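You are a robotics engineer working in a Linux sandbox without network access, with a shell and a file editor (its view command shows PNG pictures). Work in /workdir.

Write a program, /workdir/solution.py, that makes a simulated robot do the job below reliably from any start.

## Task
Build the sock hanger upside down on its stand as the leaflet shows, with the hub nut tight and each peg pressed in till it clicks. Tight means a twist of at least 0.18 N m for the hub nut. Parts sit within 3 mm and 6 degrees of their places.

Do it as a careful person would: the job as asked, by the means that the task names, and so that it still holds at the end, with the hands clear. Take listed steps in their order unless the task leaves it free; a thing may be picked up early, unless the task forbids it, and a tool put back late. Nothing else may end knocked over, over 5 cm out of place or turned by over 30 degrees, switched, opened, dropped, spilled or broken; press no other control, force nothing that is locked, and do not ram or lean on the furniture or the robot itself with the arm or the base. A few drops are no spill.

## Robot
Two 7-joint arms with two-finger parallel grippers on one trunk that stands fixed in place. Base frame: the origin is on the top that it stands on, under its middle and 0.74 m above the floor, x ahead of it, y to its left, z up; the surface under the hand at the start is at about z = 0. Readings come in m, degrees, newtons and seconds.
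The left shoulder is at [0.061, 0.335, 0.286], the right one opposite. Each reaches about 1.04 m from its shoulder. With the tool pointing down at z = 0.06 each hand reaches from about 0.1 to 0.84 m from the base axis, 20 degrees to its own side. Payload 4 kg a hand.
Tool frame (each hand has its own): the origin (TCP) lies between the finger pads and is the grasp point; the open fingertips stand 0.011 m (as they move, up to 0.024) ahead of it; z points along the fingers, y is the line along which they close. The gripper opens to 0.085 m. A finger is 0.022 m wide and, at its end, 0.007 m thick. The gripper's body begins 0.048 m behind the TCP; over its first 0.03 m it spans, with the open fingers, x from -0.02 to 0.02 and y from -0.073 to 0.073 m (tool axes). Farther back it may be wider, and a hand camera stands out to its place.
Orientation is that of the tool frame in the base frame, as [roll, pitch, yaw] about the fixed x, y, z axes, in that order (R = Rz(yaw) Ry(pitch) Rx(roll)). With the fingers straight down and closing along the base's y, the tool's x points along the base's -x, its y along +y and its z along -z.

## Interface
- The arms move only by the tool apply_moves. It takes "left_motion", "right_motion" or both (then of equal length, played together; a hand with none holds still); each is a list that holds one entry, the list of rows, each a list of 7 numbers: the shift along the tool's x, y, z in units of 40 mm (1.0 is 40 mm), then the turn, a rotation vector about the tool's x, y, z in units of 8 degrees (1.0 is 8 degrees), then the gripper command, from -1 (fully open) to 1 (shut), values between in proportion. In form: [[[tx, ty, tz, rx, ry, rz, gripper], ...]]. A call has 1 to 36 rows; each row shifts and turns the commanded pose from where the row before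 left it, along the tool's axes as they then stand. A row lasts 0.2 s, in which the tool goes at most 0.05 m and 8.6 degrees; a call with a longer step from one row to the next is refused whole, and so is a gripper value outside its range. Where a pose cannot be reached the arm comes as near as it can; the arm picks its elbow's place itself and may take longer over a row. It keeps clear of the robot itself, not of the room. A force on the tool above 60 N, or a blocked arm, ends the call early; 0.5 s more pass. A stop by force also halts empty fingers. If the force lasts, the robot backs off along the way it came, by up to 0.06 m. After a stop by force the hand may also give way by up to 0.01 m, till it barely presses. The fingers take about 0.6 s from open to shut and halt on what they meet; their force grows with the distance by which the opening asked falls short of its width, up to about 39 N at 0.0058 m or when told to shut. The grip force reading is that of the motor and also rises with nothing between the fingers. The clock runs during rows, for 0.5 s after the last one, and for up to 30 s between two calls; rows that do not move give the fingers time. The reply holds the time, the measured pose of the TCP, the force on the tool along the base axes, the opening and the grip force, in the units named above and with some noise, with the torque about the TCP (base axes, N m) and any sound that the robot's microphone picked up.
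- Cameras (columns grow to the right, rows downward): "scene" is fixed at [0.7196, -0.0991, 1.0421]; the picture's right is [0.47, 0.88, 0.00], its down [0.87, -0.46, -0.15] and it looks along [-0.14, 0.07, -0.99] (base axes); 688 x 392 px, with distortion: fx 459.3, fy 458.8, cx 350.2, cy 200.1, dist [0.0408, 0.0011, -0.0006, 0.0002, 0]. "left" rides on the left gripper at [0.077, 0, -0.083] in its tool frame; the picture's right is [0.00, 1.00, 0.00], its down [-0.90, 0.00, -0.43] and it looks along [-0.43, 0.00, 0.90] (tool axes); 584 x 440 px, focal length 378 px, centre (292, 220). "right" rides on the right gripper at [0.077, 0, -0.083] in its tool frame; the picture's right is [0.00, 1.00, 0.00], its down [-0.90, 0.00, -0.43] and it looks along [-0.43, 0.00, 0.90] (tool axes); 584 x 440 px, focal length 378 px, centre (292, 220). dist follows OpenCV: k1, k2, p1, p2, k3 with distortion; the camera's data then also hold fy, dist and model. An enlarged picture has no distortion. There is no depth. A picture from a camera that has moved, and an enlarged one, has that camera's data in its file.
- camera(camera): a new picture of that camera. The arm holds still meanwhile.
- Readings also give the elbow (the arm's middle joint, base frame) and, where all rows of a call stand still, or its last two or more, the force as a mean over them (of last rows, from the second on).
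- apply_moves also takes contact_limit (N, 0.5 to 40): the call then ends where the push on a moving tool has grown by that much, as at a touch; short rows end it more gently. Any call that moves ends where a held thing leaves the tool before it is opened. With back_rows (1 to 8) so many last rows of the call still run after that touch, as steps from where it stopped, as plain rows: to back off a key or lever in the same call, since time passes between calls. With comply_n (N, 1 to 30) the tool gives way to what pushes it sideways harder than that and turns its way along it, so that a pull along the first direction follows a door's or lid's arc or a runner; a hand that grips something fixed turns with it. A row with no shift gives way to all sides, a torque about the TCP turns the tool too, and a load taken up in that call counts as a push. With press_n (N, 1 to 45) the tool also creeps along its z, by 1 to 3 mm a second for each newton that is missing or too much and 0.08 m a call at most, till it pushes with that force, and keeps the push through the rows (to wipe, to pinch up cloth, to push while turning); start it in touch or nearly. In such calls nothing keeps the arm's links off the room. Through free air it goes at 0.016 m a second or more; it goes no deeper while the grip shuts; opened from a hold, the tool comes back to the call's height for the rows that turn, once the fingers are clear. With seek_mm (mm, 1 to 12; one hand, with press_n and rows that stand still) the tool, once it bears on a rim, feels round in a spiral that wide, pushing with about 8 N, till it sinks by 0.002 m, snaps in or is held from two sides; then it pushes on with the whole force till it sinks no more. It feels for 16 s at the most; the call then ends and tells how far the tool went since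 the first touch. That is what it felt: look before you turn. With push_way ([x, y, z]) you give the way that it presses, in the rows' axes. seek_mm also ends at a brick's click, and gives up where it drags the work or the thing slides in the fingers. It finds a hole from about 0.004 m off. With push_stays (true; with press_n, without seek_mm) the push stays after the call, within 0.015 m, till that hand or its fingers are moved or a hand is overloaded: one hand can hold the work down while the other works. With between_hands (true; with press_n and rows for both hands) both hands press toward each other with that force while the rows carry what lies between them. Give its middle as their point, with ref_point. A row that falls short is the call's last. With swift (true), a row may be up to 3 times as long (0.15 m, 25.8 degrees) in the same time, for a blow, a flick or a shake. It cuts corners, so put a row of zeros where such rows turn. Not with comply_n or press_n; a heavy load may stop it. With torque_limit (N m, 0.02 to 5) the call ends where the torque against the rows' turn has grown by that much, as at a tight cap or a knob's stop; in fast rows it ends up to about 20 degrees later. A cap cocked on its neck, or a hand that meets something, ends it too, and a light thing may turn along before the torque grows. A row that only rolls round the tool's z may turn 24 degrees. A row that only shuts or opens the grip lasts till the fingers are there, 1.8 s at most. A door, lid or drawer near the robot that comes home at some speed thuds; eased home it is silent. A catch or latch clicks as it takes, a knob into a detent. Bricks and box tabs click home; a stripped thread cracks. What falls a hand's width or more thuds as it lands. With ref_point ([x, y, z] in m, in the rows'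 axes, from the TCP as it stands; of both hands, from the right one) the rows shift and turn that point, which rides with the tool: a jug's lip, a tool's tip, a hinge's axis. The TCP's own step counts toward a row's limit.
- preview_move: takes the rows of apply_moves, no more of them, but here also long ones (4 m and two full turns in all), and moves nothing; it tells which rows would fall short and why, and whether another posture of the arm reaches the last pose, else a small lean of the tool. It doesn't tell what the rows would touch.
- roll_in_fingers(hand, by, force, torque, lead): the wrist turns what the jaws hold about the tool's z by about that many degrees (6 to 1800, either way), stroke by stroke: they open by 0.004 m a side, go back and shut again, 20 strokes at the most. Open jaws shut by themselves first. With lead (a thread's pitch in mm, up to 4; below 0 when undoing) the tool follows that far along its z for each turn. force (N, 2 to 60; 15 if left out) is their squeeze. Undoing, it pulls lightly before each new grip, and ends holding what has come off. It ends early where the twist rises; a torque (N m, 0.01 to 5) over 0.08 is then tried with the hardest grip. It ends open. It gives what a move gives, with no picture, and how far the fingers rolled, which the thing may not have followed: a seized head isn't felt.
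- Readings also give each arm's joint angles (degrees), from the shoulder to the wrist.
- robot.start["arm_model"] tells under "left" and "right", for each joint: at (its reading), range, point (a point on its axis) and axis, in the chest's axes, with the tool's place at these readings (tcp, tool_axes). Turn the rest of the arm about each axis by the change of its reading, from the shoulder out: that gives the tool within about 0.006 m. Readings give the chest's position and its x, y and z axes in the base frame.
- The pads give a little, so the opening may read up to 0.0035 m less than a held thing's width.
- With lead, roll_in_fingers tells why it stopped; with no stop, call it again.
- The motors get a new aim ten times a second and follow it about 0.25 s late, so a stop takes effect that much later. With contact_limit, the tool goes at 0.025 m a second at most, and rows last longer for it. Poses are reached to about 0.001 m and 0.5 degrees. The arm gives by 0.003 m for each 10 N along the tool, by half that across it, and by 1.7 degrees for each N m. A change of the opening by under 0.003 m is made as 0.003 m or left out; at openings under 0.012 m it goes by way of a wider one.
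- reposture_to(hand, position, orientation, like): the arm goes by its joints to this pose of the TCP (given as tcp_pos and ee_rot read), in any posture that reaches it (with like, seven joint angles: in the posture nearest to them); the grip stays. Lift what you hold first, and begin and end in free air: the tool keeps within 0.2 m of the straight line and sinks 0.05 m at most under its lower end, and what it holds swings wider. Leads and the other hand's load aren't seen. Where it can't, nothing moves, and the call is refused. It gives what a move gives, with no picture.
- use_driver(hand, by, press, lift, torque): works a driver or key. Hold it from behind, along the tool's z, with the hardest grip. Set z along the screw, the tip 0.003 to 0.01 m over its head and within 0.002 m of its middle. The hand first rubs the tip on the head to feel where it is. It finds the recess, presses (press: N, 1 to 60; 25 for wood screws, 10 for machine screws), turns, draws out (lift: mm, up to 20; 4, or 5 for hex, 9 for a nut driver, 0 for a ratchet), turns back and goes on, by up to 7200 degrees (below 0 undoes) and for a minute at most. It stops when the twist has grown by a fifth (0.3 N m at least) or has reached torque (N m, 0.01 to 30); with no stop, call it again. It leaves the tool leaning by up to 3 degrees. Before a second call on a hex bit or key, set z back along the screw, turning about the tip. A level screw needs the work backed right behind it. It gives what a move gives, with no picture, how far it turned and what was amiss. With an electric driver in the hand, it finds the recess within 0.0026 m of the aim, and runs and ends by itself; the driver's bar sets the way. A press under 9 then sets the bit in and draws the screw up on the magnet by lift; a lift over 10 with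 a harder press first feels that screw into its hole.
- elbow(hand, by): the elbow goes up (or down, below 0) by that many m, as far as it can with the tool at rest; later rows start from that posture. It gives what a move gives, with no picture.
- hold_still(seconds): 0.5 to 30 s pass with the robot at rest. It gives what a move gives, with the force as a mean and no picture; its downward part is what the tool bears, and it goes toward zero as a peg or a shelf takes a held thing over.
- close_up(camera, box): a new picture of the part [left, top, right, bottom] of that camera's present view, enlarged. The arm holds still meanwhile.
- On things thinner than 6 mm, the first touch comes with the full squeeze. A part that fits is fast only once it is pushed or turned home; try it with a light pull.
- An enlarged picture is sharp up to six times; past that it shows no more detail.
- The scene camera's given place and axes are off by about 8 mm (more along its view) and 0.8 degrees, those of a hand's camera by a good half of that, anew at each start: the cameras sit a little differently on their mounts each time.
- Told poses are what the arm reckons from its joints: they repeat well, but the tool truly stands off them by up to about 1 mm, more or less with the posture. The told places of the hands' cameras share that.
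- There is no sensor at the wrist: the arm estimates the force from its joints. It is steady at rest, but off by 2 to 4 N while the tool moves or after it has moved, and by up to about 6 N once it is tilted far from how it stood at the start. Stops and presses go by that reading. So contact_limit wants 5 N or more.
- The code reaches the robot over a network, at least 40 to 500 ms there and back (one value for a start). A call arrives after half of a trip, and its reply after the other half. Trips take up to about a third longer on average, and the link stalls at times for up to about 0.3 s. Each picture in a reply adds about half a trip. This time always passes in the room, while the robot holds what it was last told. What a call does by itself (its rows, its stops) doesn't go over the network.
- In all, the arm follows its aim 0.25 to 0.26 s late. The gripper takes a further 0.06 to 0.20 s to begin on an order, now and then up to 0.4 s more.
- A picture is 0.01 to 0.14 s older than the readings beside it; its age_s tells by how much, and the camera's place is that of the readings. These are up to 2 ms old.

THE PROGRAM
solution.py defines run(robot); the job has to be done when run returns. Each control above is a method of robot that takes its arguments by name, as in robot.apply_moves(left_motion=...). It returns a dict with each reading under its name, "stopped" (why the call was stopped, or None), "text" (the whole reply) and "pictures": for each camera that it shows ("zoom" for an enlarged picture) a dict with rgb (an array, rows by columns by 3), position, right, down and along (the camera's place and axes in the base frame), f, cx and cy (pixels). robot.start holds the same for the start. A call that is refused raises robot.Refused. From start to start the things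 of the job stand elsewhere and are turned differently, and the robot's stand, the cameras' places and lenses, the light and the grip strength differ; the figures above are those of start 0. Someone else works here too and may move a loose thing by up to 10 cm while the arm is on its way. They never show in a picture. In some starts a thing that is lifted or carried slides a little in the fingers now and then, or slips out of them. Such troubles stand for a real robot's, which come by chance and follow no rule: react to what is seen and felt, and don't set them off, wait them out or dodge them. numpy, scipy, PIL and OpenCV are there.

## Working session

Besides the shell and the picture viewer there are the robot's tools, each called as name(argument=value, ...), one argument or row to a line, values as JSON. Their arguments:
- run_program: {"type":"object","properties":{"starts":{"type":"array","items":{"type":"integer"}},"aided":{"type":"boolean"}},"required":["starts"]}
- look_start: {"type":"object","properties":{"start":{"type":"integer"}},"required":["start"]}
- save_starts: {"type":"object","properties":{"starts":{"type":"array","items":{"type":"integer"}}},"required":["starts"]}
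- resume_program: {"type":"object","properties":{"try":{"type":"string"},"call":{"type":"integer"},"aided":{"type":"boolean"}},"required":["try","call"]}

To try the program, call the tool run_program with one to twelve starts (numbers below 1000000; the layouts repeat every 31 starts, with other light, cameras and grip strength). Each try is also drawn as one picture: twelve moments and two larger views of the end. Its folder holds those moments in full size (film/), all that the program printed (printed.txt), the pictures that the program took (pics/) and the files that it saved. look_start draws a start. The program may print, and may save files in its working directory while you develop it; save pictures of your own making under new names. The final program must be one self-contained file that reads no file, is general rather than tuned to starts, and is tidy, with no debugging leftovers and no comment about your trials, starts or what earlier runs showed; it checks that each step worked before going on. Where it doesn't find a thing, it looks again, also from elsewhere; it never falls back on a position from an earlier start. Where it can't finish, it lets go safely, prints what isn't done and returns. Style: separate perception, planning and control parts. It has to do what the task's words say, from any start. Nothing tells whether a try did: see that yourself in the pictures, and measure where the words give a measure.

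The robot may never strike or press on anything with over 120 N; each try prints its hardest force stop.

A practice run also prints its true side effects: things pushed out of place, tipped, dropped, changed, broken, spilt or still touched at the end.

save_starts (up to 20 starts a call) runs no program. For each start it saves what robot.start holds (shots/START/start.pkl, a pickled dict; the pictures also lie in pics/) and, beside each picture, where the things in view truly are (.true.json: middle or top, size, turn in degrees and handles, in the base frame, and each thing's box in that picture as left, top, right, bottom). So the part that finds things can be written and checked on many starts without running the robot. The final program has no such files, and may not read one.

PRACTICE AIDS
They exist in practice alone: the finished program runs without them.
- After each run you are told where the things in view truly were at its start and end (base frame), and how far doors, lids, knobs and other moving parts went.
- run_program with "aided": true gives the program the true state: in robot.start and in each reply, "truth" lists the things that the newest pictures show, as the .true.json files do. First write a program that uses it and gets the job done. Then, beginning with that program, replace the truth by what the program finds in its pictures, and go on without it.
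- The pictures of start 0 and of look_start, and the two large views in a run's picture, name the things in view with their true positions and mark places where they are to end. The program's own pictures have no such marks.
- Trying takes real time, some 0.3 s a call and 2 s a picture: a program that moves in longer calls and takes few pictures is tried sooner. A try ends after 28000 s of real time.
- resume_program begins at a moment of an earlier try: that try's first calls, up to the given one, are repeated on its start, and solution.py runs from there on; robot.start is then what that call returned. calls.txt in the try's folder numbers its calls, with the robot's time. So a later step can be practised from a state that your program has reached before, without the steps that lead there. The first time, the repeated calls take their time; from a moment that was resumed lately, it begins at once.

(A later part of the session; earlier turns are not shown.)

```bash
cd /workdir; ls; wc -l src/*.py; cat src/a_geometry.py
```

```text
__pycache__
dev
old
pics
runs
shots
solution.py
src
start0
   230 src/a_geometry.py
   178 src/b_models.py
   443 src/c_perception.py
   457 src/d_planning.py
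   239 src/e_control.py
   933 src/f_job.py
  2480 total
"""Build the sock hanger on its stand: four arms, the hub nut, four yellow and four red pegs.

Arms are laid on the hub pins and the nut is screwed down by one hand. Each peg is picked up
by one hand and passed to the other, which holds it end on and presses it in.

Parts of this file: geometry, models, perception, planning, control and the job itself.
Poses are 4 x 4 matrices; lengths are in m unless marked as mm; angles are in degrees.
"""
import itertools
from collections import deque
from contextlib import suppress
from dataclasses import dataclass, field
from functools import lru_cache

import cv2
import numpy as np
from scipy.ndimage import gaussian_filter1d
from scipy.optimize import least_squares
from scipy.spatial import ConvexHull
from scipy.spatial.transform import Rotation

# =============================================================================
# Geometry
# =============================================================================

MM = 0.001
UP = np.array([0.0, 0.0, 1.0])
SAME = np.eye(4)


def unit(v):
    v = np.asarray(v, float)
    return v / np.maximum(np.linalg.norm(v, axis=-1, keepdims=True), 1e-12)


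def pose(position=(0, 0, 0), axes=None):
    result = np.eye(4)
    result[:3, 3] = position
    if axes is not None:
        result[:3, :3] = axes
    return result


def shift(x=0.0, y=0.0, z=0.0):
    return pose((x, y, z))


def turn(axis, degrees):
    """Rotation about the x, y or z axis."""
    result = np.eye(4)
    i, j = {"x": (1, 2), "y": (2, 0), "z": (0, 1)}[axis]
    cos, sin = np.cos(np.radians(degrees)), np.sin(np.radians(degrees))
    result[[i, i, j, j], [i, j, i, j]] = cos, -sin, sin, cos
    return result


def twist(six):
    """Pose from a shift and a rotation vector in degrees."""
    return pose(six[:3], Rotation.from_rotvec(six[3:6], degrees=True).as_matrix())


def untwist(a):
    return np.concatenate([a[:3, 3], Rotation.from_matrix(a[:3, :3]).as_rotvec(degrees=True)])


def frame(position, z, x):
    """Pose with the given z axis and an x axis as near as can be to x."""
    z = unit(z)
    x = unit(np.asarray(x, float) - z * np.dot(x, z))
    return pose(position, np.column_stack([x, np.cross(z, x), z]))


def inverse(a):
    return np.linalg.inv(a)


def apply(a, points):
    return np.asarray(points, float) @ a[:3, :3].T + a[:3, 3]


def heading(degrees):
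    return np.array([np.cos(np.radians(degrees)), np.sin(np.radians(degrees)), 0.0])


def yaw_of(v):
    return float(np.degrees(np.arctan2(v[1], v[0])))


def wrap(degrees, period=360.0):
    return (degrees + period / 2) % period - period / 2


def flat_pose(position, yaw):
    return pose(position) @ turn("z", yaw)


def tool_down(position, yaw):
    return frame(position, -UP, heading(yaw))


def distance(a, b):
    return float(np.linalg.norm(a[:3, 3] - b[:3, 3]))


def spacing_on_plan(a, b):
    return float(np.linalg.norm(a[:2, 3] - b[:2, 3]))


def angle(a, b):
    """Degrees between the orientations of two poses."""
    return float(np.degrees(np.arccos(np.clip(((a[:3, :3] * b[:3, :3]).sum() - 1) / 2, -1, 1))))


def angle_between(u, v):
    return float(np.degrees(np.arccos(np.clip(unit(u) @ unit(v), -1, 1))))


def ramp(values, low, high):
    return np.clip((values - low) / (high - low), 0, 1)


def box(x0, x1, y0, y1, z0, z1):
    """Corners of a box given in mm."""
    return np.array(list(itertools.product((x0, x1), (y0, y1), (z0, z1))), float) * MM


def lathe(*profile, x=0.0, y=0.0, sides=24):
    """Corners of a convex round body about an upright axis, from (radius, z) pairs in mm."""
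    t = np.linspace(0, 2 * np.pi, sides, endpoint=False)
    return np.vstack([np.column_stack([x + r * np.cos(t), y + r * np.sin(t), np.full(sides, z)])
                      for r, z in profile]) * MM


def prism(half_width, *outline):
    """Corners of a body that extends along x, from (y, z) pairs in mm."""
    return np.array([(x, y, z) for x in (-half_width, half_width) for y, z in outline]) * MM


def fourfold(corners):
    return [apply(turn("z", 90 * k), corners) for k in range(4)]


def padded(tables):
    """Stacks tables of unequal length by repeating their rows."""
    length = max(len(table) for table in tables)
    return np.array([np.resize(table, (length, table.shape[1])) for table in tables])


class Solid:
    """A set of convex bodies, kept as corners and face planes."""

    def __init__(self, corners, planes=None):
        if planes is None:
            planes = [np.unique(ConvexHull(body).equations.round(7), axis=0) for body in corners]
        self.corners = corners if isinstance(corners, np.ndarray) else padded(corners)
        self.planes = planes if isinstance(planes, np.ndarray) else padded(planes)

    @staticmethod
    def union(solids):
        return Solid([body for s in solids for body in s.corners], [body for s in solids for body in s.planes])

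    def some(self, which):
        return Solid(self.corners[which], self.planes[which])

    def ranges(self, points):
        """For each body and point, a lower bound of their distance."""
        return (self.planes[..., :3] @ np.reshape(points, (-1, 3)).T + self.planes[..., 3:]).max(axis=1)

    def near(self, point, radius):
        return self.some(self.ranges(point)[:, 0] < radius)

    def at(self, place):
        normals = self.planes[..., :3] @ place[:3, :3].T
        offsets = self.planes[..., 3] - normals @ place[:3, 3]
        return Solid(apply(place, self.corners), np.dstack([normals, offsets]))

    def beyond(self, other):
        """For each pair of bodies, how far the other's lies outside the best face of this one's."""
        heights = self.planes[..., :3].reshape(-1, 3) @ other.corners.reshape(-1, 3).T
        heights = heights.reshape(self.planes.shape[:2] + other.corners.shape[:2]).min(axis=3)
        return (heights + self.planes[..., 3:]).max(axis=1)

    def gap(self, other):
        """A lower bound of the distance between two solids; below 0 where they overlap."""
        if not len(self.corners):
            return np.inf
        return float(np.maximum(self.beyond(other), other.beyond(self).T).min())

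    def hides(self, points, eye):
        """Which of the points lie behind or inside one of the bodies, as seen from eye."""
        normals = self.planes[..., :3]
        height = normals @ points.T + self.planes[..., 3:] + 0.1 * MM
        slope = normals @ (eye - points).T
        reach = -height / np.where(np.abs(slope) < 1e-12, 1e-12, slope)
        enter = np.where(slope < 0, reach, 0.0).max(axis=1)
        leave = np.where(slope >= 0, reach, 1.0).min(axis=1)
        return (np.maximum(enter, 0) < np.minimum(leave, 1)).any(axis=0)


class Shape:
    """The edges of convex bodies and of bores in them (x, y, z, radius in mm, and facing)."""

    def __init__(self, bodies, bores=(), spacing=1.0 * MM, outline_only=False):
        self.solid, self.spacing, self.outline_only, edges = Solid(bodies), spacing, outline_only, []
        for corners in bodies:
            hull = ConvexHull(corners)
            normals = hull.equations[:, :3]
            for i, others in enumerate(hull.neighbors):
                for k, j in enumerate(others):
                    if j > i and normals[i] @ normals[j] < 0.9999:
                        a, b = corners[np.delete(hull.simplices[i], k)]
                        edges.append((a, b, normals[i], normals[j]))
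        for x, y, z, radius, facing in bores:
            rim = lathe((radius, z), x=x, y=y, sides=16)
            edges += [(a, b, facing * UP, -facing * UP) for a, b in zip(rim, np.roll(rim, 1, axis=0))]
        self.starts, self.ends, self.normals_a, self.normals_b = np.transpose(edges, (1, 0, 2))

    def visible_edges(self, eye):
        """Points and directions along the outlines and sharp edges that show from eye."""
        ways = unit(eye - (self.starts + self.ends) / 2)
        cos_a, cos_b = (self.normals_a * ways).sum(1), (self.normals_b * ways).sum(1)
        smooth = ((self.normals_a * self.normals_b).sum(1) > 0.9) | self.outline_only
        shown = np.flatnonzero(np.where(smooth, cos_a * cos_b < 0, np.maximum(cos_a, cos_b) > 0.25))
        spans = self.ends[shown] - self.starts[shown]
        counts = np.ceil(np.linalg.norm(spans, axis=1) / self.spacing).astype(int)
        which = np.repeat(np.arange(len(shown)), counts)
        share = (np.arange(len(which)) - (np.cumsum(counts) - counts)[which] + 0.5) / counts[which]
        points = self.starts[shown][which] + spans[which] * share[:, None]
        seen = ~self.solid.hides(points, eye)
        return points[seen], unit(spans)[which][seen]
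```

```bash
cd /workdir; cat src/b_models.py
```

```text
# =============================================================================
# Models of the kit, of what stands around it and of the gripper (tables in mm)
# =============================================================================

# The board's origin is on the table under the hub; its x runs toward the two peg rails.
BOARD_TOP, STAND_TOP = 12 * MM, 76 * MM
ON_BOARD, ON_HANGER = 19 * MM, 90 * MM  # about where the middle of a loose part lies
SLAB = box(-350, 350, -165, 165, 0, 12)
RAILS = [box(x - 13, x + 13, -111, 134, 12, 23.5) for x in (185.3, 250.3)]
WALLS = [apply(turn("z", 45), wall) for wall in fourfold(box(36.3, 130, -6, 6, 12, 76))]
BOARD = Shape([SLAB] + RAILS + WALLS, spacing=5 * MM)
GROUND = Solid([box(-2000, 2000, -2000, 2000, -50, 0), SLAB] + RAILS)
WALLS_ONLY = Solid(WALLS + [lathe((12, 12), (12, 68), sides=8)])
STAND = Solid(WALLS + [lathe((radius, low), (radius, high), sides=8)
                       for radius, low, high in ((12, 12, 68), (38, 68, 87), (4.5, 76, 95.5))])
HUB_ON_BOARD = shift(z=STAND_TOP) @ turn("z", 45)
HUB_PLAY = 4.9  # how far the hub can turn in its stand, either way

# The hub's origin is the middle of its disc's top; its x runs through a pin.
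HUB_BED = Solid([lathe((36, -4.5), (36, 0), sides=48)] + fourfold(box(10.7, 23.8, 10.7, 23.8, 0, 9.2)))
HUB = Shape([*HUB_BED.corners, lathe((4, 0), (4, 18.5), (3, 19.5), sides=12)]
            + fourfold(lathe((3, 0), (3, 10), (2, 11), x=21, sides=12)), spacing=1.5 * MM)

# The leaflet's origin is the middle of its lower edge; it leans back along its y.
SHEET_ON_LEAFLET = shift(z=4 * MM) @ turn("x", 60)
SHEET = apply(SHEET_ON_LEAFLET, box(-210, 210, 0, 300, -1, 0))
EASEL = Solid([np.vstack([SHEET, box(-210, 210, 0, 193, 0, 1)])])
PRINTED_STROKES = np.array([(77, 113, 175, 15), (175, 113, 77, 15), (-90, 43, 45, 75), (-55, 120, 7, 23),
                            (-93, 178, -7, 205), (-72, 218, -32, 165), (-201, 8, 201, 8), (-201, 140, 201, 140),
                            (-201, 8, -201, 271), (-100, 8, -100, 271), (201, 8, 201, 271)]) * MM

# An arm's x runs outward, from its pin hole to its middle and outer peg holes.
PIN_HOLE, MIDDLE_HOLE, OUTER_HOLE = -50.7, -3.6, 46.4
ARM_BODY = box(-60.5, 60.5, -10, 10, -6, 6)
ARM_ON_HUB = shift(x=(21 - PIN_HOLE) * MM, z=6 * MM)

# The nut's origin is the middle of its underside.
NUT_ON_HUB, NUT_ON_STUD = shift(z=12 * MM), shift(z=19 * MM)
THREAD_PITCH_MM = 1.25

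# A peg's z runs from its jaws to its stem; its flat flanks face along y.
PEG_HALF_LENGTH, PEG_COLLAR, PEG_STEM = 33.5 * MM, 24.4 * MM, 9.1 * MM
PEG_WEDGE = 15 * MM  # across its sloping faces
FLANK_GAP = 13.3 * MM  # jaws that hold a peg by its flanks stand no wider
PEG_BODY = np.array([(sx * half, sy * 6.05, z) for half, z in ((3.1, -33.5), (5.75, -22.9), (8, 21.4))
                     for sx in (-1, 1) for sy in (-1, 1)]) * MM
PEG_BODIES = [PEG_BODY, lathe((8.25, 21.4), (8.25, 24.4)), lathe((2.9, 24.4), (2.9, 32.7), (2.1, 33.5), sides=16)]
STANDING_PEG = Shape(PEG_BODIES[:2], outline_only=True)


@dataclass(frozen=True, eq=False)
class Kind:
    """A kind of part.

    footprint: length and width of its patch of colour from above.
    lies: its resting poses in a level frame at that patch's middle, x along its length.
    grips: tool poses in its own frame with which it can be fitted, the best first.
    width: its width between the jaws in such a grip.
    leeway: how far (m, degrees) a hold may be from such a grip.
    """

    name: str
    count: int
    shape: Shape
    solid: Solid
    footprint: tuple
    lies: tuple
    grips: tuple
    width: float
    leeway: tuple


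def peg_kind(name):
    return Kind(name, 4, Shape(PEG_BODIES),
                Solid([PEG_BODY, lathe((8.4, 21.4), (8.4, 24.4), sides=8), box(-2.9, 2.9, -2.9, 2.9, 24.4, 33.5)]),
                footprint=(61 * MM, 13 * MM),
                lies=tuple(turn("z", end) @ turn("y", 87) @ turn("z", roll) @ shift(z=2 * MM)
                           for end in (0, 180) for roll in (0, 90)),
                grips=tuple(shift(z=depth * MM) @ turn("z", flip)
                            for depth in (-33.5, -27, -37.5, -41.5, -20, -8) for flip in (0, 180)),
                width=12.1 * MM, leeway=(12 * MM, 20))


ARM = Kind("arm", 4, Shape([ARM_BODY], [(x, 0, 6, 3.55, 1) for x in (PIN_HOLE, MIDDLE_HOLE, OUTER_HOLE)]),
           Solid([ARM_BODY]), footprint=(121 * MM, 20 * MM), lies=(SAME, turn("z", 180), turn("x", 90)),
           grips=tuple(tool_down((x * MM, 0, 20.5 * MM), 180) for x in (0, 12, -8)),
           width=20 * MM, leeway=(10 * MM, 18))
NUT = Kind("hub nut", 1,
           Shape([lathe((29, 0), (29, 2.2), sides=48), lathe((14, 2.2), (14, 19), (12, 21), sides=32)]),
           Solid([lathe((30, 0), (30, 2.2), sides=8), lathe((14.5, 2.2), (14.5, 21), sides=8)]),
           footprint=(58 * MM, 58 * MM), lies=(shift(z=-6 * MM), turn("x", 180) @ shift(z=-13 * MM)),
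           grips=tuple(tool_down((0, 0, 28.5 * MM), yaw) for yaw in range(0, 360, 45)),
           width=28 * MM, leeway=(2 * MM, 4))
YELLOW_PEG, RED_PEG = peg_kind("yellow peg"), peg_kind("red peg")
KINDS = (ARM, NUT, YELLOW_PEG, RED_PEG)
PEG_HOLES = {YELLOW_PEG: MIDDLE_HOLE * MM, RED_PEG: OUTER_HOLE * MM}


@dataclass(eq=False)
class Part:
    kind: Kind
    pose: np.ndarray
    score: float = 1.0

    def solid(self):
        return self.kind.solid.at(self.pose)

    def lies_high(self):
        """Whether it lies on top of the stand or the hanger."""
        return self.pose[2, 3] > STAND_TOP - 20 * MM

    def level_frame(self):
        """A level frame at the part's middle, x along its length."""
        place = self.pose @ inverse(self.kind.lies[0])
        return flat_pose(place[:3, 3], yaw_of(place[:3, 0]))


@dataclass(eq=False)
class Load:
    """A part between the jaws: its pose in the tool's frame and the width at which it is held."""

    kind: Kind
    in_hand: np.ndarray
    width: float


def arm_seat(hub, index):
    return hub @ turn("z", 90 * index) @ ARM_ON_HUB


def peg_seat(arm, kind):
    return arm @ shift(x=PEG_HOLES[kind], z=6 * MM + PEG_COLLAR) @ turn("x", 180)


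def seat_on(hub, kind, index):
    """Where a part belongs in the finished hanger."""
    if kind is NUT:
        return hub @ NUT_ON_HUB
    return arm_seat(hub, index) if kind is ARM else peg_seat(arm_seat(hub, index), kind)


HANGER = Solid.union([kind.solid.at(seat_on(SAME, kind, index)) for kind in KINDS for index in range(kind.count)])
CROSS = Shape([apply(arm_seat(SAME, index), ARM_BODY) for index in range(4)], spacing=2 * MM)

TRUNK = Solid([lathe((75, 0), (75, 500), sides=8)])
FULL_OPENING = 85 * MM
CAMERA_ON_TOOL = pose((0.077, 0, -0.083), np.column_stack([(0, 1, 0), (-0.9027, 0, -0.4303), (-0.4303, 0, 0.9027)]))
FINGERS = slice(10)


def fingertip(opening):
    """How far the fingertips stand ahead of the TCP."""
    return float(np.sqrt((57.5 * MM) ** 2 - (opening / 2 - 5.5 * MM) ** 2)) - 32.8 * MM


def gripper(opening):
    return gripper_for_mm(round(opening / MM))


@lru_cache(maxsize=None)
def gripper_for_mm(opening):
    """The fingers with their links, then the gripper's body, the wrist and the camera."""
    y, z = opening / 2, fingertip(opening * MM) / MM
    crank = np.radians(33.8) - np.arcsin((y - 5) / 57.1)
    knee_y, knee_z = 30.6 + 31.8 * np.cos(crank), -83.4 + 31.8 * np.sin(crank)
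    one_side = [prism(11, (y, z), (y + 7, z), (y + 7, z - 38), (y, z - 38)),
                prism(10, (y + 7, z - 5.5), (y + 11, z - 5.5), (y + 14, z - 9), (y + 14, z - 38), (y + 7, z - 38)),
                prism(13.5, (y + 2, z - 38), (y + 14, z - 36), (y + 30, z - 46), (y + 32, z - 56), (y + 2, z - 50)),
                prism(13.5, (y + 20, z - 50), (y + 32, z - 49), (knee_y + 8, knee_z), (knee_y, knee_z - 8),
                      (knee_y - 8, knee_z)),
                prism(19.5, (y + 2, z - 40), (y + 13, z - 42), (19, -78), (7, -78))]
    return Solid([body * [1, side, 1] for body in one_side for side in (1, -1)]
                 + [box(-20, 20, -37, 37, -98, -48), box(-14, 14, -62, 62, -92, -72),
                    lathe((43, -140), (43, -94), sides=8), box(-56, -30, -21, 21, -121, -81),
                    lathe((60, -360), (46, -140), sides=8), box(35, 86, -47, 47, -165, -140),
                    box(40, 98, -25, 25, -120, -78)])
```

```bash
cd /workdir; cat src/c_perception.py
```

```text
# =============================================================================
# Perception
# =============================================================================

class View:
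    """A picture, its camera, and the fingers that stand in it."""

    def __init__(self, picture, correction=SAME, opening=None):
        self.tones = picture["rgb"].astype(np.float32)
        axes = np.column_stack([picture[key] for key in ("right", "down", "along")])
        self.told = pose(picture["position"], Rotation.from_matrix(axes).as_matrix())
        self.pose = self.told @ correction
        self.focal = np.array([picture["f"], picture.get("fy", picture["f"])])
        self.centre = np.array([picture["cx"], picture["cy"]]) - 0.5
        self.dist = np.array(picture.get("dist", np.zeros(5)), float)
        self.tool = self.told @ inverse(CAMERA_ON_TOOL)
        self.fingers = [] if opening is None else [gripper(opening).some(FINGERS).at(self.tool)]

    @property
    def eye(self):
        return self.pose[:3, 3]

    def pixels(self, local):
        """Pixels of points given in the camera's axes."""
        x, y = np.moveaxis(local[..., :2] / np.maximum(local[..., 2:], 0.01), -1, 0)
        k1, k2, p1, p2, k3 = self.dist
        r2 = x * x + y * y
        radial = 1 + r2 * (k1 + r2 * (k2 + r2 * k3))
        return np.stack([x * radial + 2 * p1 * x * y + p2 * (r2 + 2 * x * x),
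                         y * radial + p1 * (r2 + 2 * y * y) + 2 * p2 * x * y], axis=-1) * self.focal + self.centre

    def project(self, points):
        return self.pixels(apply(inverse(self.pose), points))

    def contains(self, pixels, margin=0):
        size = np.array(self.tones.shape[1::-1])
        return ((pixels >= margin) & (pixels <= size - 1 - margin)).all(axis=-1)

    def shows(self, points, hidden_by=()):
        points = np.reshape(points, (-1, 3))
        seen = self.contains(self.project(points), 3)
        for solid in self.fingers + list(hidden_by):
            seen &= ~solid.hides(points, self.eye)
        return seen

    def open_area(self, hidden_by):
        """Mask of the picture: 1 where none of the solids stands in the way."""
        mask = np.ones(self.tones.shape[:2], np.float32)
        for solid in self.fingers + list(hidden_by):
            for corners in self.project(solid.corners):
                cv2.fillConvexPoly(mask, cv2.convexHull(np.clip(corners, -1e4, 1e4).astype(np.int32)), 0)
        return mask


def sample(image, pixels):
    """Values of an image at a two-dimensional table of pixels; 0 outside it."""
    return cv2.remap(image, pixels.astype(np.float32), None, cv2.INTER_LINEAR)


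class Plan:
    """A level rectangle of the room, drawn to scale from one view."""

    def __init__(self, view, place, half_length, half_width, step):
        self.place, self.step = place @ shift(-half_length, -half_width), step
        columns, rows = np.meshgrid(np.arange(0, 2 * half_length, step), np.arange(0, 2 * half_width, step))
        self.pixels = view.project(apply(self.place, np.dstack([columns, rows, np.zeros_like(rows)])))

    def draw(self, image):
        return sample(image, self.pixels)

    def pose_at(self, row, column, yaw=0.0):
        return self.place @ shift(column * self.step, row * self.step) @ turn("z", yaw)


# ----- Fitting models to the edges in pictures -----

def find_edges(view, pixels, normals, reach):
    """Offset along each normal of the clearest colour step within reach (px), and its strength."""
    blur = max(0.8, reach / 10)
    half = int(reach + 3 * blur) + 1
    steps = np.arange(-half, half + 1)
    along = normals[:, ::-1] * [1, -1]
    limit = np.array(view.tones.shape[1::-1]) - 1
    profile = np.mean([sample(view.tones, np.clip((pixels + along * side * blur)[:, None]
                                                  + normals[:, None] * steps[:, None], 0, limit))
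                       for side in (-1.5, -0.5, 0.5, 1.5)], axis=0)
    slope = gaussian_filter1d(profile, blur, axis=1, order=1) * blur * 2.5 / (profile.mean(axis=1, keepdims=True) + 30)
    grey = slope.mean(axis=2, keepdims=True)
    strength = np.sqrt(grey[..., 0] ** 2 + 3 * ((slope - grey) ** 2).sum(axis=2))
    inner, offsets = strength[:, 1:-1], steps[1:-1]
    peak = (inner >= strength[:, :-2]) & (inner >= strength[:, 2:]) & (np.abs(offsets) <= reach)
    best = (np.sqrt(inner) * np.exp(-0.5 * (offsets / reach) ** 2) * peak).argmax(axis=1)
    rows = np.arange(len(best))
    before, at, after = (strength[rows, best + k] for k in range(3))
    fine = np.clip(0.5 * (before - after) / np.minimum(before - 2 * at + after, -1e-9), -0.5, 0.5)
    return offsets[best] + fine, at * peak[rows, best]


class Sight:
    """The edges of one shape as they should show in one view, and the picture's edges near them."""

    def __init__(self, view, shape, hidden_by=()):
        self.view, self.shape, self.hidden_by = view, shape, hidden_by

    def lay_out(self, local):
        """Takes the shape's pose in the camera's axes; returns the pixels of its edges."""
        points, ways = self.shape.visible_edges(inverse(local)[:3, 3])
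        seen = self.view.shows(apply(self.view.pose @ local, points), self.hidden_by)
        self.points = points[seen]
        pixels = self.view.pixels(apply(local, self.points))
        ahead = self.view.pixels(apply(local, self.points + ways[seen] * 0.1 * MM))
        self.normals = unit(ahead - pixels)[:, ::-1] * [1, -1]
        return pixels

    def match(self, local, reach):
        pixels = self.lay_out(local)
        self.found, self.strength, self.slack = pixels, np.zeros(0), np.zeros(0)
        if len(pixels):
            reach = float(np.clip(reach * self.view.focal[0] / max(local[2, 3], 0.05), 2.0, 80.0))
            offsets, self.strength = find_edges(self.view, pixels, self.normals, reach)
            self.found, self.slack = pixels + self.normals * offsets[:, None], np.full(len(pixels), reach / 4)

    def misses(self, local):
        return ((self.view.pixels(apply(local, self.points)) - self.found) * self.normals).sum(axis=1)


def edge_count(view, shape, place, hidden_by=()):
    return len(Sight(view, shape, hidden_by).lay_out(inverse(view.pose) @ place))


def fit_edges(sights, locals_of, spread, reaches):
    """Finds the parameters, about 0 within spread, that bring the shapes onto their edges.

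    locals_of gives each shape's pose in its camera's axes; reaches (mm) narrow the search step
    by step. Returns the parameters and the share of the expected edges that were found.
    """
    spread = np.asarray(spread, float)
    x = np.zeros(len(spread))

    def misses(values):
        return np.concatenate([sight.misses(local) for sight, local in zip(sights, locals_of(values))])

    for reach in reaches:
        for sight, local in zip(sights, locals_of(x)):
            sight.match(local, reach * MM)
        strength = np.concatenate([sight.strength for sight in sights])
        slack = np.concatenate([sight.slack for sight in sights])
        if len(strength) < 25:
            return x, 0.0
        base = misses(x)
        slopes = np.column_stack([(misses(x + way * spread * 1e-3) - base) / 1e-3 for way in np.eye(len(x))])
        trust, step = np.minimum(strength / 0.25, 1) ** 2 / (4 * slack) ** 2, np.zeros(len(x))
        for leniency in (4, 2, 1.4, 1, 1, 1):
            weights = trust / (1 + ((base + slopes @ step) / (slack * leniency)) ** 2) ** 2
            step = -np.linalg.solve(slopes.T @ (slopes * weights[:, None]) + np.eye(len(x)),
                                    slopes.T @ (weights * base) + x / spread)
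        x = x + step * spread
    return x, float(((np.abs(misses(x)) < 2 * slack) * np.minimum(strength / 0.15, 1)).mean())


FAR, NEAR, FINE = (20, 14, 10, 7, 5, 4, 3), (6, 4.5, 3, 2, 1.5, 1, 0.7, 0.5), (3, 2, 1.5, 1, 0.7, 0.5, 0.5)


def fit_pose(views, shape, guess, spread, reaches=FINE, hidden_by=(), axes=None):
    """Fits a pose near guess. spread holds three shifts (mm) and three turns, along the given
    axes or else the shape's own. Returns the pose and its score."""
    about = guess if axes is None else pose(guess[:3, 3], axes[:3, :3])
    rest = inverse(about) @ guess
    lefts = [inverse(view.pose) @ about for view in views]
    x, score = fit_edges([Sight(view, shape, hidden_by) for view in views],
                         lambda values: [left @ twist(values) @ rest for left in lefts],
                         np.maximum(spread, 1e-3) * [MM, MM, MM, 1, 1, 1], reaches)
    return about @ twist(x) @ rest, score


def search_pose(view, shape, guess, half_range, step, yaws=(0,), hidden_by=()):
    """Of the level shifts and turns of guess, the one whose edges the picture supports best."""
    local = inverse(view.pose) @ guess
    sight = Sight(view, shape, hidden_by)
    if not len(sight.lay_out(local)):
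        return guess
    blur = max(1.0, 0.6 * step * view.focal[0] / local[2, 3])
    smooth = cv2.GaussianBlur(np.log(view.tones + 20), (0, 0), blur)
    slope_x, slope_y = (cv2.Sobel(smooth, cv2.CV_32F, *order, scale=blur / 3.2) for order in ((1, 0), (0, 1)))
    offsets = np.arange(-half_range, half_range + step / 2, step)
    shifts = np.array(list(itertools.product(offsets, offsets, [0.0])))
    best, best_support = guess, -1.0
    for yaw in yaws:
        pixels = view.project(apply(guess @ turn("z", yaw), sight.points) + shifts[:, None])
        across = sample(slope_x, pixels) * sight.normals[:, :1] + sample(slope_y, pixels) * sight.normals[:, 1:]
        support = np.sqrt(np.minimum(np.linalg.norm(across, axis=2), 0.6)).mean(axis=1)
        if support.max() > best_support:
            best, best_support = pose(shifts[support.argmax()]) @ guess @ turn("z", yaw), support.max()
    return best


# ----- The board, the leaflet and the cameras' true places -----

def bar_kernel(length, width, border, yaw, step):
    """Filter for a turned rectangle: the means over it and over a border round it."""
    half = int(np.hypot(length / 2 + border, width / 2 + border) / step) + 1
    y, x = np.mgrid[-half:half + 1, -half:half + 1] * step
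    cos, sin = heading(yaw)[:2]
    outside = np.maximum(np.abs(x * cos + y * sin) - length / 2, np.abs(y * cos - x * sin) - width / 2)
    inner = ramp(outside, step / 2, -step / 2)
    outer = ramp(outside, border + step / 2, border - step / 2) - inner
    return (inner / inner.sum()).astype(np.float32), (outer / outer.sum()).astype(np.float32)


def find_board(view):
    """The brown board on the pale table, from the scene camera. Returns its pose and score."""
    plan = Plan(view, shift(0.5, 0, BOARD_TOP), 0.7, 0.8, 8 * MM)
    warmth = plan.draw(np.log((view.tones[..., 0] + 8) / (view.tones[..., 1] + 8)).clip(-0.1, 0.4))
    best, best_support = None, -1.0
    for yaw in range(0, 180, 3):
        inner, outer = bar_kernel(0.70, 0.33, 0.03, yaw, plan.step)
        support = cv2.filter2D(warmth, -1, inner - outer, borderType=cv2.BORDER_CONSTANT)
        if support.max() > best_support:
            best, best_support = plan.pose_at(*np.unravel_index(support.argmax(), support.shape), yaw), support.max()
    return max((fit_pose([view], BOARD, best @ shift(z=-BOARD_TOP) @ turn("z", flip), (15, 15, 12, 0.7, 0.7, 3), FAR)
                for flip in (0, 180)), key=lambda fit: fit[1])


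def find_leaflet(view, board):
    """The printed sheet that leans behind the board. Returns its pose and score."""
    light = np.log(view.tones.mean(axis=2) + 20)
    paper = cv2.morphologyEx(light, cv2.MORPH_CLOSE, np.ones((9, 9), np.uint8))
    ink = ramp(paper - light, 0.04, 0.5) * ramp(paper - np.percentile(light, 80), -0.9, -0.5)
    ink = (ink * view.open_area([BOARD.solid.at(board)])).astype(np.float32)
    strokes = np.linspace(PRINTED_STROKES[:, :2], PRINTED_STROKES[:, 2:], 14).reshape(-1, 2)
    strokes = apply(SHEET_ON_LEAFLET, np.column_stack([strokes, np.zeros(len(strokes))]))

    def best_of(places, blur):
        evidence = cv2.GaussianBlur(ink, (0, 0), blur) - cv2.GaussianBlur(ink, (0, 0), 4 * blur)
        support = sample(evidence, view.project([apply(place, strokes) for place in places])).mean(axis=1)
        return places[support.argmax()], float(support.max())

    rough, _ = best_of([board @ turn("z", side) @ flat_pose((x, y, 0), yaw) for side in (0, 180)
                        for yaw in range(-15, 16, 3) for x in np.arange(-0.25, 0.25, 0.012)
                        for y in np.arange(0.165, 0.32, 0.012)], 2.0)
    steps = np.arange(-0.012, 0.013, 0.003)
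    return best_of([rough @ flat_pose((x, y, 0), yaw) for x in steps for y in steps for yaw in range(-3, 4)], 1.0)


def rough_calibration(views, board):
    """The camera's sideways shift on its mount and the board's pose, from where the hub shows in each view."""
    hub = board @ HUB_ON_BOARD
    seen = [view.project(search_pose(view, HUB, hub, 40 * MM, 2 * MM)[:3, 3]) for view in views]

    def misses(x):
        cameras, middle = [view.told @ shift(*x[:2]) for view in views], hub[:3, 3] + (*x[2:], 0)
        return np.ravel(views[0].pixels(np.array([apply(inverse(camera), middle) for camera in cameras])) - seen)

    x = least_squares(misses, np.zeros(4), x_scale=MM, loss="cauchy", f_scale=6.0).x
    return shift(*x[:2]), shift(*x[2:]) @ board


def calibrate(views, board):
    """Fits a hand camera's place on its mount to several views of the stand.

    Returns the camera's correction, the poses of board and hub, and the score.
    """
    mount, board = rough_calibration(views, board)
    sights = [Sight(view, shape) for view in views for shape in (BOARD, HUB)]
    lefts = [inverse(view.told) for view in views]

    def unpack(x):
        placed = board @ flat_pose(x[6:9], x[9])
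        return mount @ twist(x[:6]), placed, placed @ HUB_ON_BOARD @ flat_pose((x[10], x[11], 0), x[12])

    def locals_of(x):
        correction, *placed = unpack(x)
        return [inverse(correction) @ left @ place for left in lefts for place in placed]

    spread = [5 * MM] * 3 + [0.6] * 3 + [6 * MM, 6 * MM, 3 * MM, 1.0] + [0.5 * MM, 0.5 * MM, 2.0]
    x, score = fit_edges(sights, locals_of, spread, (16, 12, 9, 6, 4, 3, 2, 1.5, 1, 0.7))
    return (*unpack(x), score)


# ----- Loose parts -----

def colour_maps(tones, on_board):
    """For each kind of part, how much each pixel has its colour, from 0 to 1.

    The lit wood of the board serves to take out the colour cast of light and camera.
    """
    chroma, brightness = -np.diff(np.log(tones + 6), axis=2), tones.max(axis=2)
    wood = chroma[on_board & (brightness > 100)]
    if len(wood) > 500:
        chroma = chroma - np.median(wood, axis=0) + np.float32((0.35, 0.5))
    warm, sunny, lit = chroma[..., 0], chroma[..., 1], ramp(brightness, 22, 36)
    golden = sunny + 0.14 * ramp(brightness, 190, 250)
    return {ARM: lit * ramp(warm, -0.04, -0.2) * ramp(sunny, 0.55, 0.4),
            NUT: ramp(brightness, 60, 100) * ramp(np.hypot(warm - 0.12, sunny - 0.17), 0.28, 0.18),
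            YELLOW_PEG: lit * ramp(golden - 1.9 * warm, 0.08, 0.22) * ramp(golden, 0.38, 0.5) * ramp(warm, -0.1, 0),
            RED_PEG: lit * ramp(warm - sunny, 0.12, 0.35) * ramp(sunny, 0.6, 0.45)}


def find_bars(patch, footprint, step):
    """Rectangles of the given size in a map of one colour, as (row, column, yaw, support)."""
    length, width = np.divide(footprint, step)
    _, labels, stats, _ = cv2.connectedComponentsWithStats((patch > 0.4).astype(np.uint8))
    patch = patch * ((stats[labels, cv2.CC_STAT_AREA] < 6 * length * width) | (labels == 0))
    yaws = range(0, 180, 6)
    supports = np.array([cv2.filter2D(patch, -1, inner - 0.5 * outer, borderType=cv2.BORDER_CONSTANT)
                         for inner, outer in (bar_kernel(*footprint, 5 * MM, yaw, step) for yaw in yaws)])
    best = supports.max(axis=0)
    peaks = np.argwhere((best > 0.33) & (best >= cv2.dilate(best, np.ones((3, 3)))))
    unclaimed, bars = patch.copy(), []
    for row, column in sorted(peaks, key=lambda peak: -best[tuple(peak)]):
        yaw = yaws[supports[:, row, column].argmax()]
        outline = cv2.boxPoints(((float(column), float(row)), (length + 2, width + 1), yaw)).round().astype(np.int32)
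        inside = cv2.fillConvexPoly(np.zeros(patch.shape, np.uint8), outline, 1) > 0
        if unclaimed[inside].sum() > 0.6 * patch[inside].sum():
            bars.append((row, column, yaw, float(best[row, column])))
            unclaimed[inside] = 0
    return bars


def find_discs(patch, tones, usable, step):
    """White discs of the nut's size, lighter than what lies round them, as (row, column, yaw, support)."""
    half = int(34 * MM / step)
    y, x = np.mgrid[-half:half + 1, -half:half + 1] * step
    radius = np.hypot(x, y) + 1e-9
    disc = (radius < 26 * MM) / np.float32((radius < 26 * MM).sum())
    light = cv2.GaussianBlur(np.log(tones[..., 2] + 20), (0, 0), 0.8)
    slope_x, slope_y = (cv2.Sobel(light, cv2.CV_32F, *order) for order in ((1, 0), (0, 1)))
    weight = cv2.erode(usable, np.ones((5, 5))) / (np.hypot(slope_x, slope_y) + 0.15)
    rims = []
    for yaw in range(0, 360, 45):
        arc = np.exp(-0.5 * ((radius - 29 * MM) / (1.5 * MM)) ** 2)
        arc *= np.abs(wrap(np.degrees(np.arctan2(y, x)) - yaw)) <= 22.5
        cos, sin = heading(yaw)[:2]
        rims.append(-cv2.filter2D((slope_x * cos + slope_y * sin) * weight, -1, arc / arc.sum()))
    support = np.sort(rims, axis=0)[1:5].mean(axis=0) * ramp(cv2.filter2D(patch, -1, disc), 0.4, 0.8)
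    peaks = (support > 0.45) & (support >= cv2.dilate(support, np.ones((half, half))))
    return [(row, column, 0.0, float(support[row, column])) for row, column in np.argwhere(peaks)]


def find_parts(view, board, hidden_by, fitted=(), level=ON_BOARD):
    """Rough places of the loose parts in a view, taken to have their middles on the given level."""
    plan = Plan(view, board @ shift(y=0.04, z=level), 0.52, 0.3, 2 * MM)
    tones = plan.draw(cv2.GaussianBlur(view.tones, (0, 0), max(0.5, 0.6 * MM * view.focal[0] / view.eye[2])))
    usable = plan.draw(view.open_area(hidden_by))
    on_board = plan.draw(view.open_area([Solid([SLAB]).at(board)])) < 0.5
    parts = []
    for kind, colour in colour_maps(tones, on_board & (usable > 0.5)).items():
        patch = colour * usable * plan.draw(view.open_area([part.solid() for part in fitted if part.kind is kind]))
        if kind is NUT:
            hits = find_discs(patch, tones, usable, plan.step)
        else:
            hits = find_bars(patch, kind.footprint, plan.step)
        parts += [Part(kind, plan.pose_at(*place) @ kind.lies[0], support) for *place, support in hits]
    return parts


def free_fall(solid, ground):
    """How far a solid could drop; below 0 where it is sunk into the ground."""
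    gap = ground.gap(solid)
    if gap < -3 * MM:
        return gap
    for drop in np.arange(3, 20, 3) * MM:
        lowered = ground.gap(solid.at(shift(z=-drop)))
        if lowered < min(gap, 0) - 1 * MM:
            return drop + lowered
    return 18 * MM


def is_at_rest(part, ground):
    """Whether a part can lie so: not sunk into the ground and, if it lies high, not afloat."""
    fall = free_fall(part.solid(), ground.near(part.pose[:3, 3], 0.15))
    return fall > (-5 * MM if part.kind in PEG_HOLES else -3 * MM) and (fall < 9 * MM or not part.lies_high())


def locate(views, rough, ground, hidden_by=()):
    """Tries the ways in which a roughly placed part may lie, fits the best and sets it on the ground."""
    kind, level, eye = rough.kind, rough.level_frame(), views[0].eye
    ground = ground.near(level[:3, 3], 0.15)
    # A peg is so slim that its size in the picture tells its height only roughly.
    doubt = 10 * MM if kind in PEG_HOLES else 4 * MM

    def lifted(place, rise):
        return pose((place[:3, 3] - eye) * rise / (place[2, 3] - eye[2])) @ place

    def fit(guess, spread, reaches, axes=None):
        place, score = fit_pose(views, kind.shape, guess, spread, reaches, hidden_by, axes)
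        in_sight, in_all = (edge_count(views[0], kind.shape, place, screens) for screens in (hidden_by, ()))
        return place, score * min(in_sight / (0.4 * in_all + 1), 1)

    slides = [slide for slide in sorted(range(-48, 49, 8), key=abs) if abs(slide) * MM < 0.4 * kind.footprint[0]]
    rounds = [[lifted(level @ shift(x=slide * MM), rise * MM) for rise in (0, -11)] for slide in slides]
    rounds.insert(1, [lifted(level, -2 * MM) @ turn(axis, tip) for axis in "xy" for tip in (15, -15)])
    best, best_merit = rough.pose, -1.0
    for places in rounds:
        for place, lie in itertools.product(places, kind.lies):
            fitted, score = fit(place @ lie, (4, 4, 4, 8, 8, 6), NEAR, level)
            fall = free_fall(kind.solid.at(fitted), ground)
            merit = score - 0.7 * ramp(fall, -4 * MM, -12 * MM) - 0.4 * ramp(fall, doubt, doubt + 8 * MM)
            if merit > best_merit:
                best, best_merit = fitted, merit
        if best_merit > (0.9 if kind is ARM else 0.74):
            break
    best, score = fit(best, (3, 3, 3, 6, 6, 6), FINE)
    fall = free_fall(kind.solid.at(best), ground)
    return Part(kind, lifted(best, -fall) if -6 * MM < fall < doubt + 3 * MM else best, score)


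def fit_load(view, tool, load):
    """Where a held part sits in the jaws, allowing for its having slid. Returns the load and its score."""
    shape = load.kind.shape
    enough_edges = 0.75 * edge_count(view, shape, tool @ load.in_hand) + 1
    pads = shift(z=fingertip(load.width) - 6 * MM)
    slides = [(0, 0, 0)] + [(x, z, 0) for x in (0, -4, 4) for z in (0, 5, -5)]
    slides += itertools.product((0, -8, 8), (0, 8, -8), (-12, 12, -26, 26))
    best, best_score = load.in_hand, -1.0
    for count, (x, z, pitch) in enumerate(slides):
        guess = pads @ shift(x=x * MM, z=z * MM) @ turn("y", pitch) @ inverse(pads) @ load.in_hand
        fitted, score = fit_pose([view], shape, tool @ guess, (3, 0.8, 3, 1, 6, 1), NEAR if count else FINE, axes=tool)
        score *= min(edge_count(view, shape, fitted) / enough_edges, 1)
        if score > best_score + 0.04:
            best, best_score = inverse(tool) @ fitted, score
        if count and best_score > 0.64:
            break
    return Load(load.kind, best, load.width), best_score


def fit_standing_peg(view, kind, seat, hidden_by):
    """A peg that stands in its hole, in which it may have turned and may lean."""
    foot = seat @ shift(z=PEG_COLLAR + PEG_STEM / 2)
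    sight, rest = Sight(view, STANDING_PEG, hidden_by), inverse(foot) @ seat
    best = Part(kind, seat, -1.0)
    for count, lean in enumerate(sorted(itertools.product(range(-20, 21, 5), repeat=2), key=np.linalg.norm)):
        leaning = foot @ twist([0, 0, 0, *lean, 0])
        local = inverse(view.pose) @ leaning
        x, score = fit_edges([sight], lambda values: [local @ twist(values) @ rest],
                             [1 * MM, 1 * MM, 2 * MM, 3, 3, 10], NEAR[1:])
        if score > best.score:
            best = Part(kind, leaning @ twist(x) @ rest, score)
        if count >= 4 and best.score > 0.7:
            break
    return best
```

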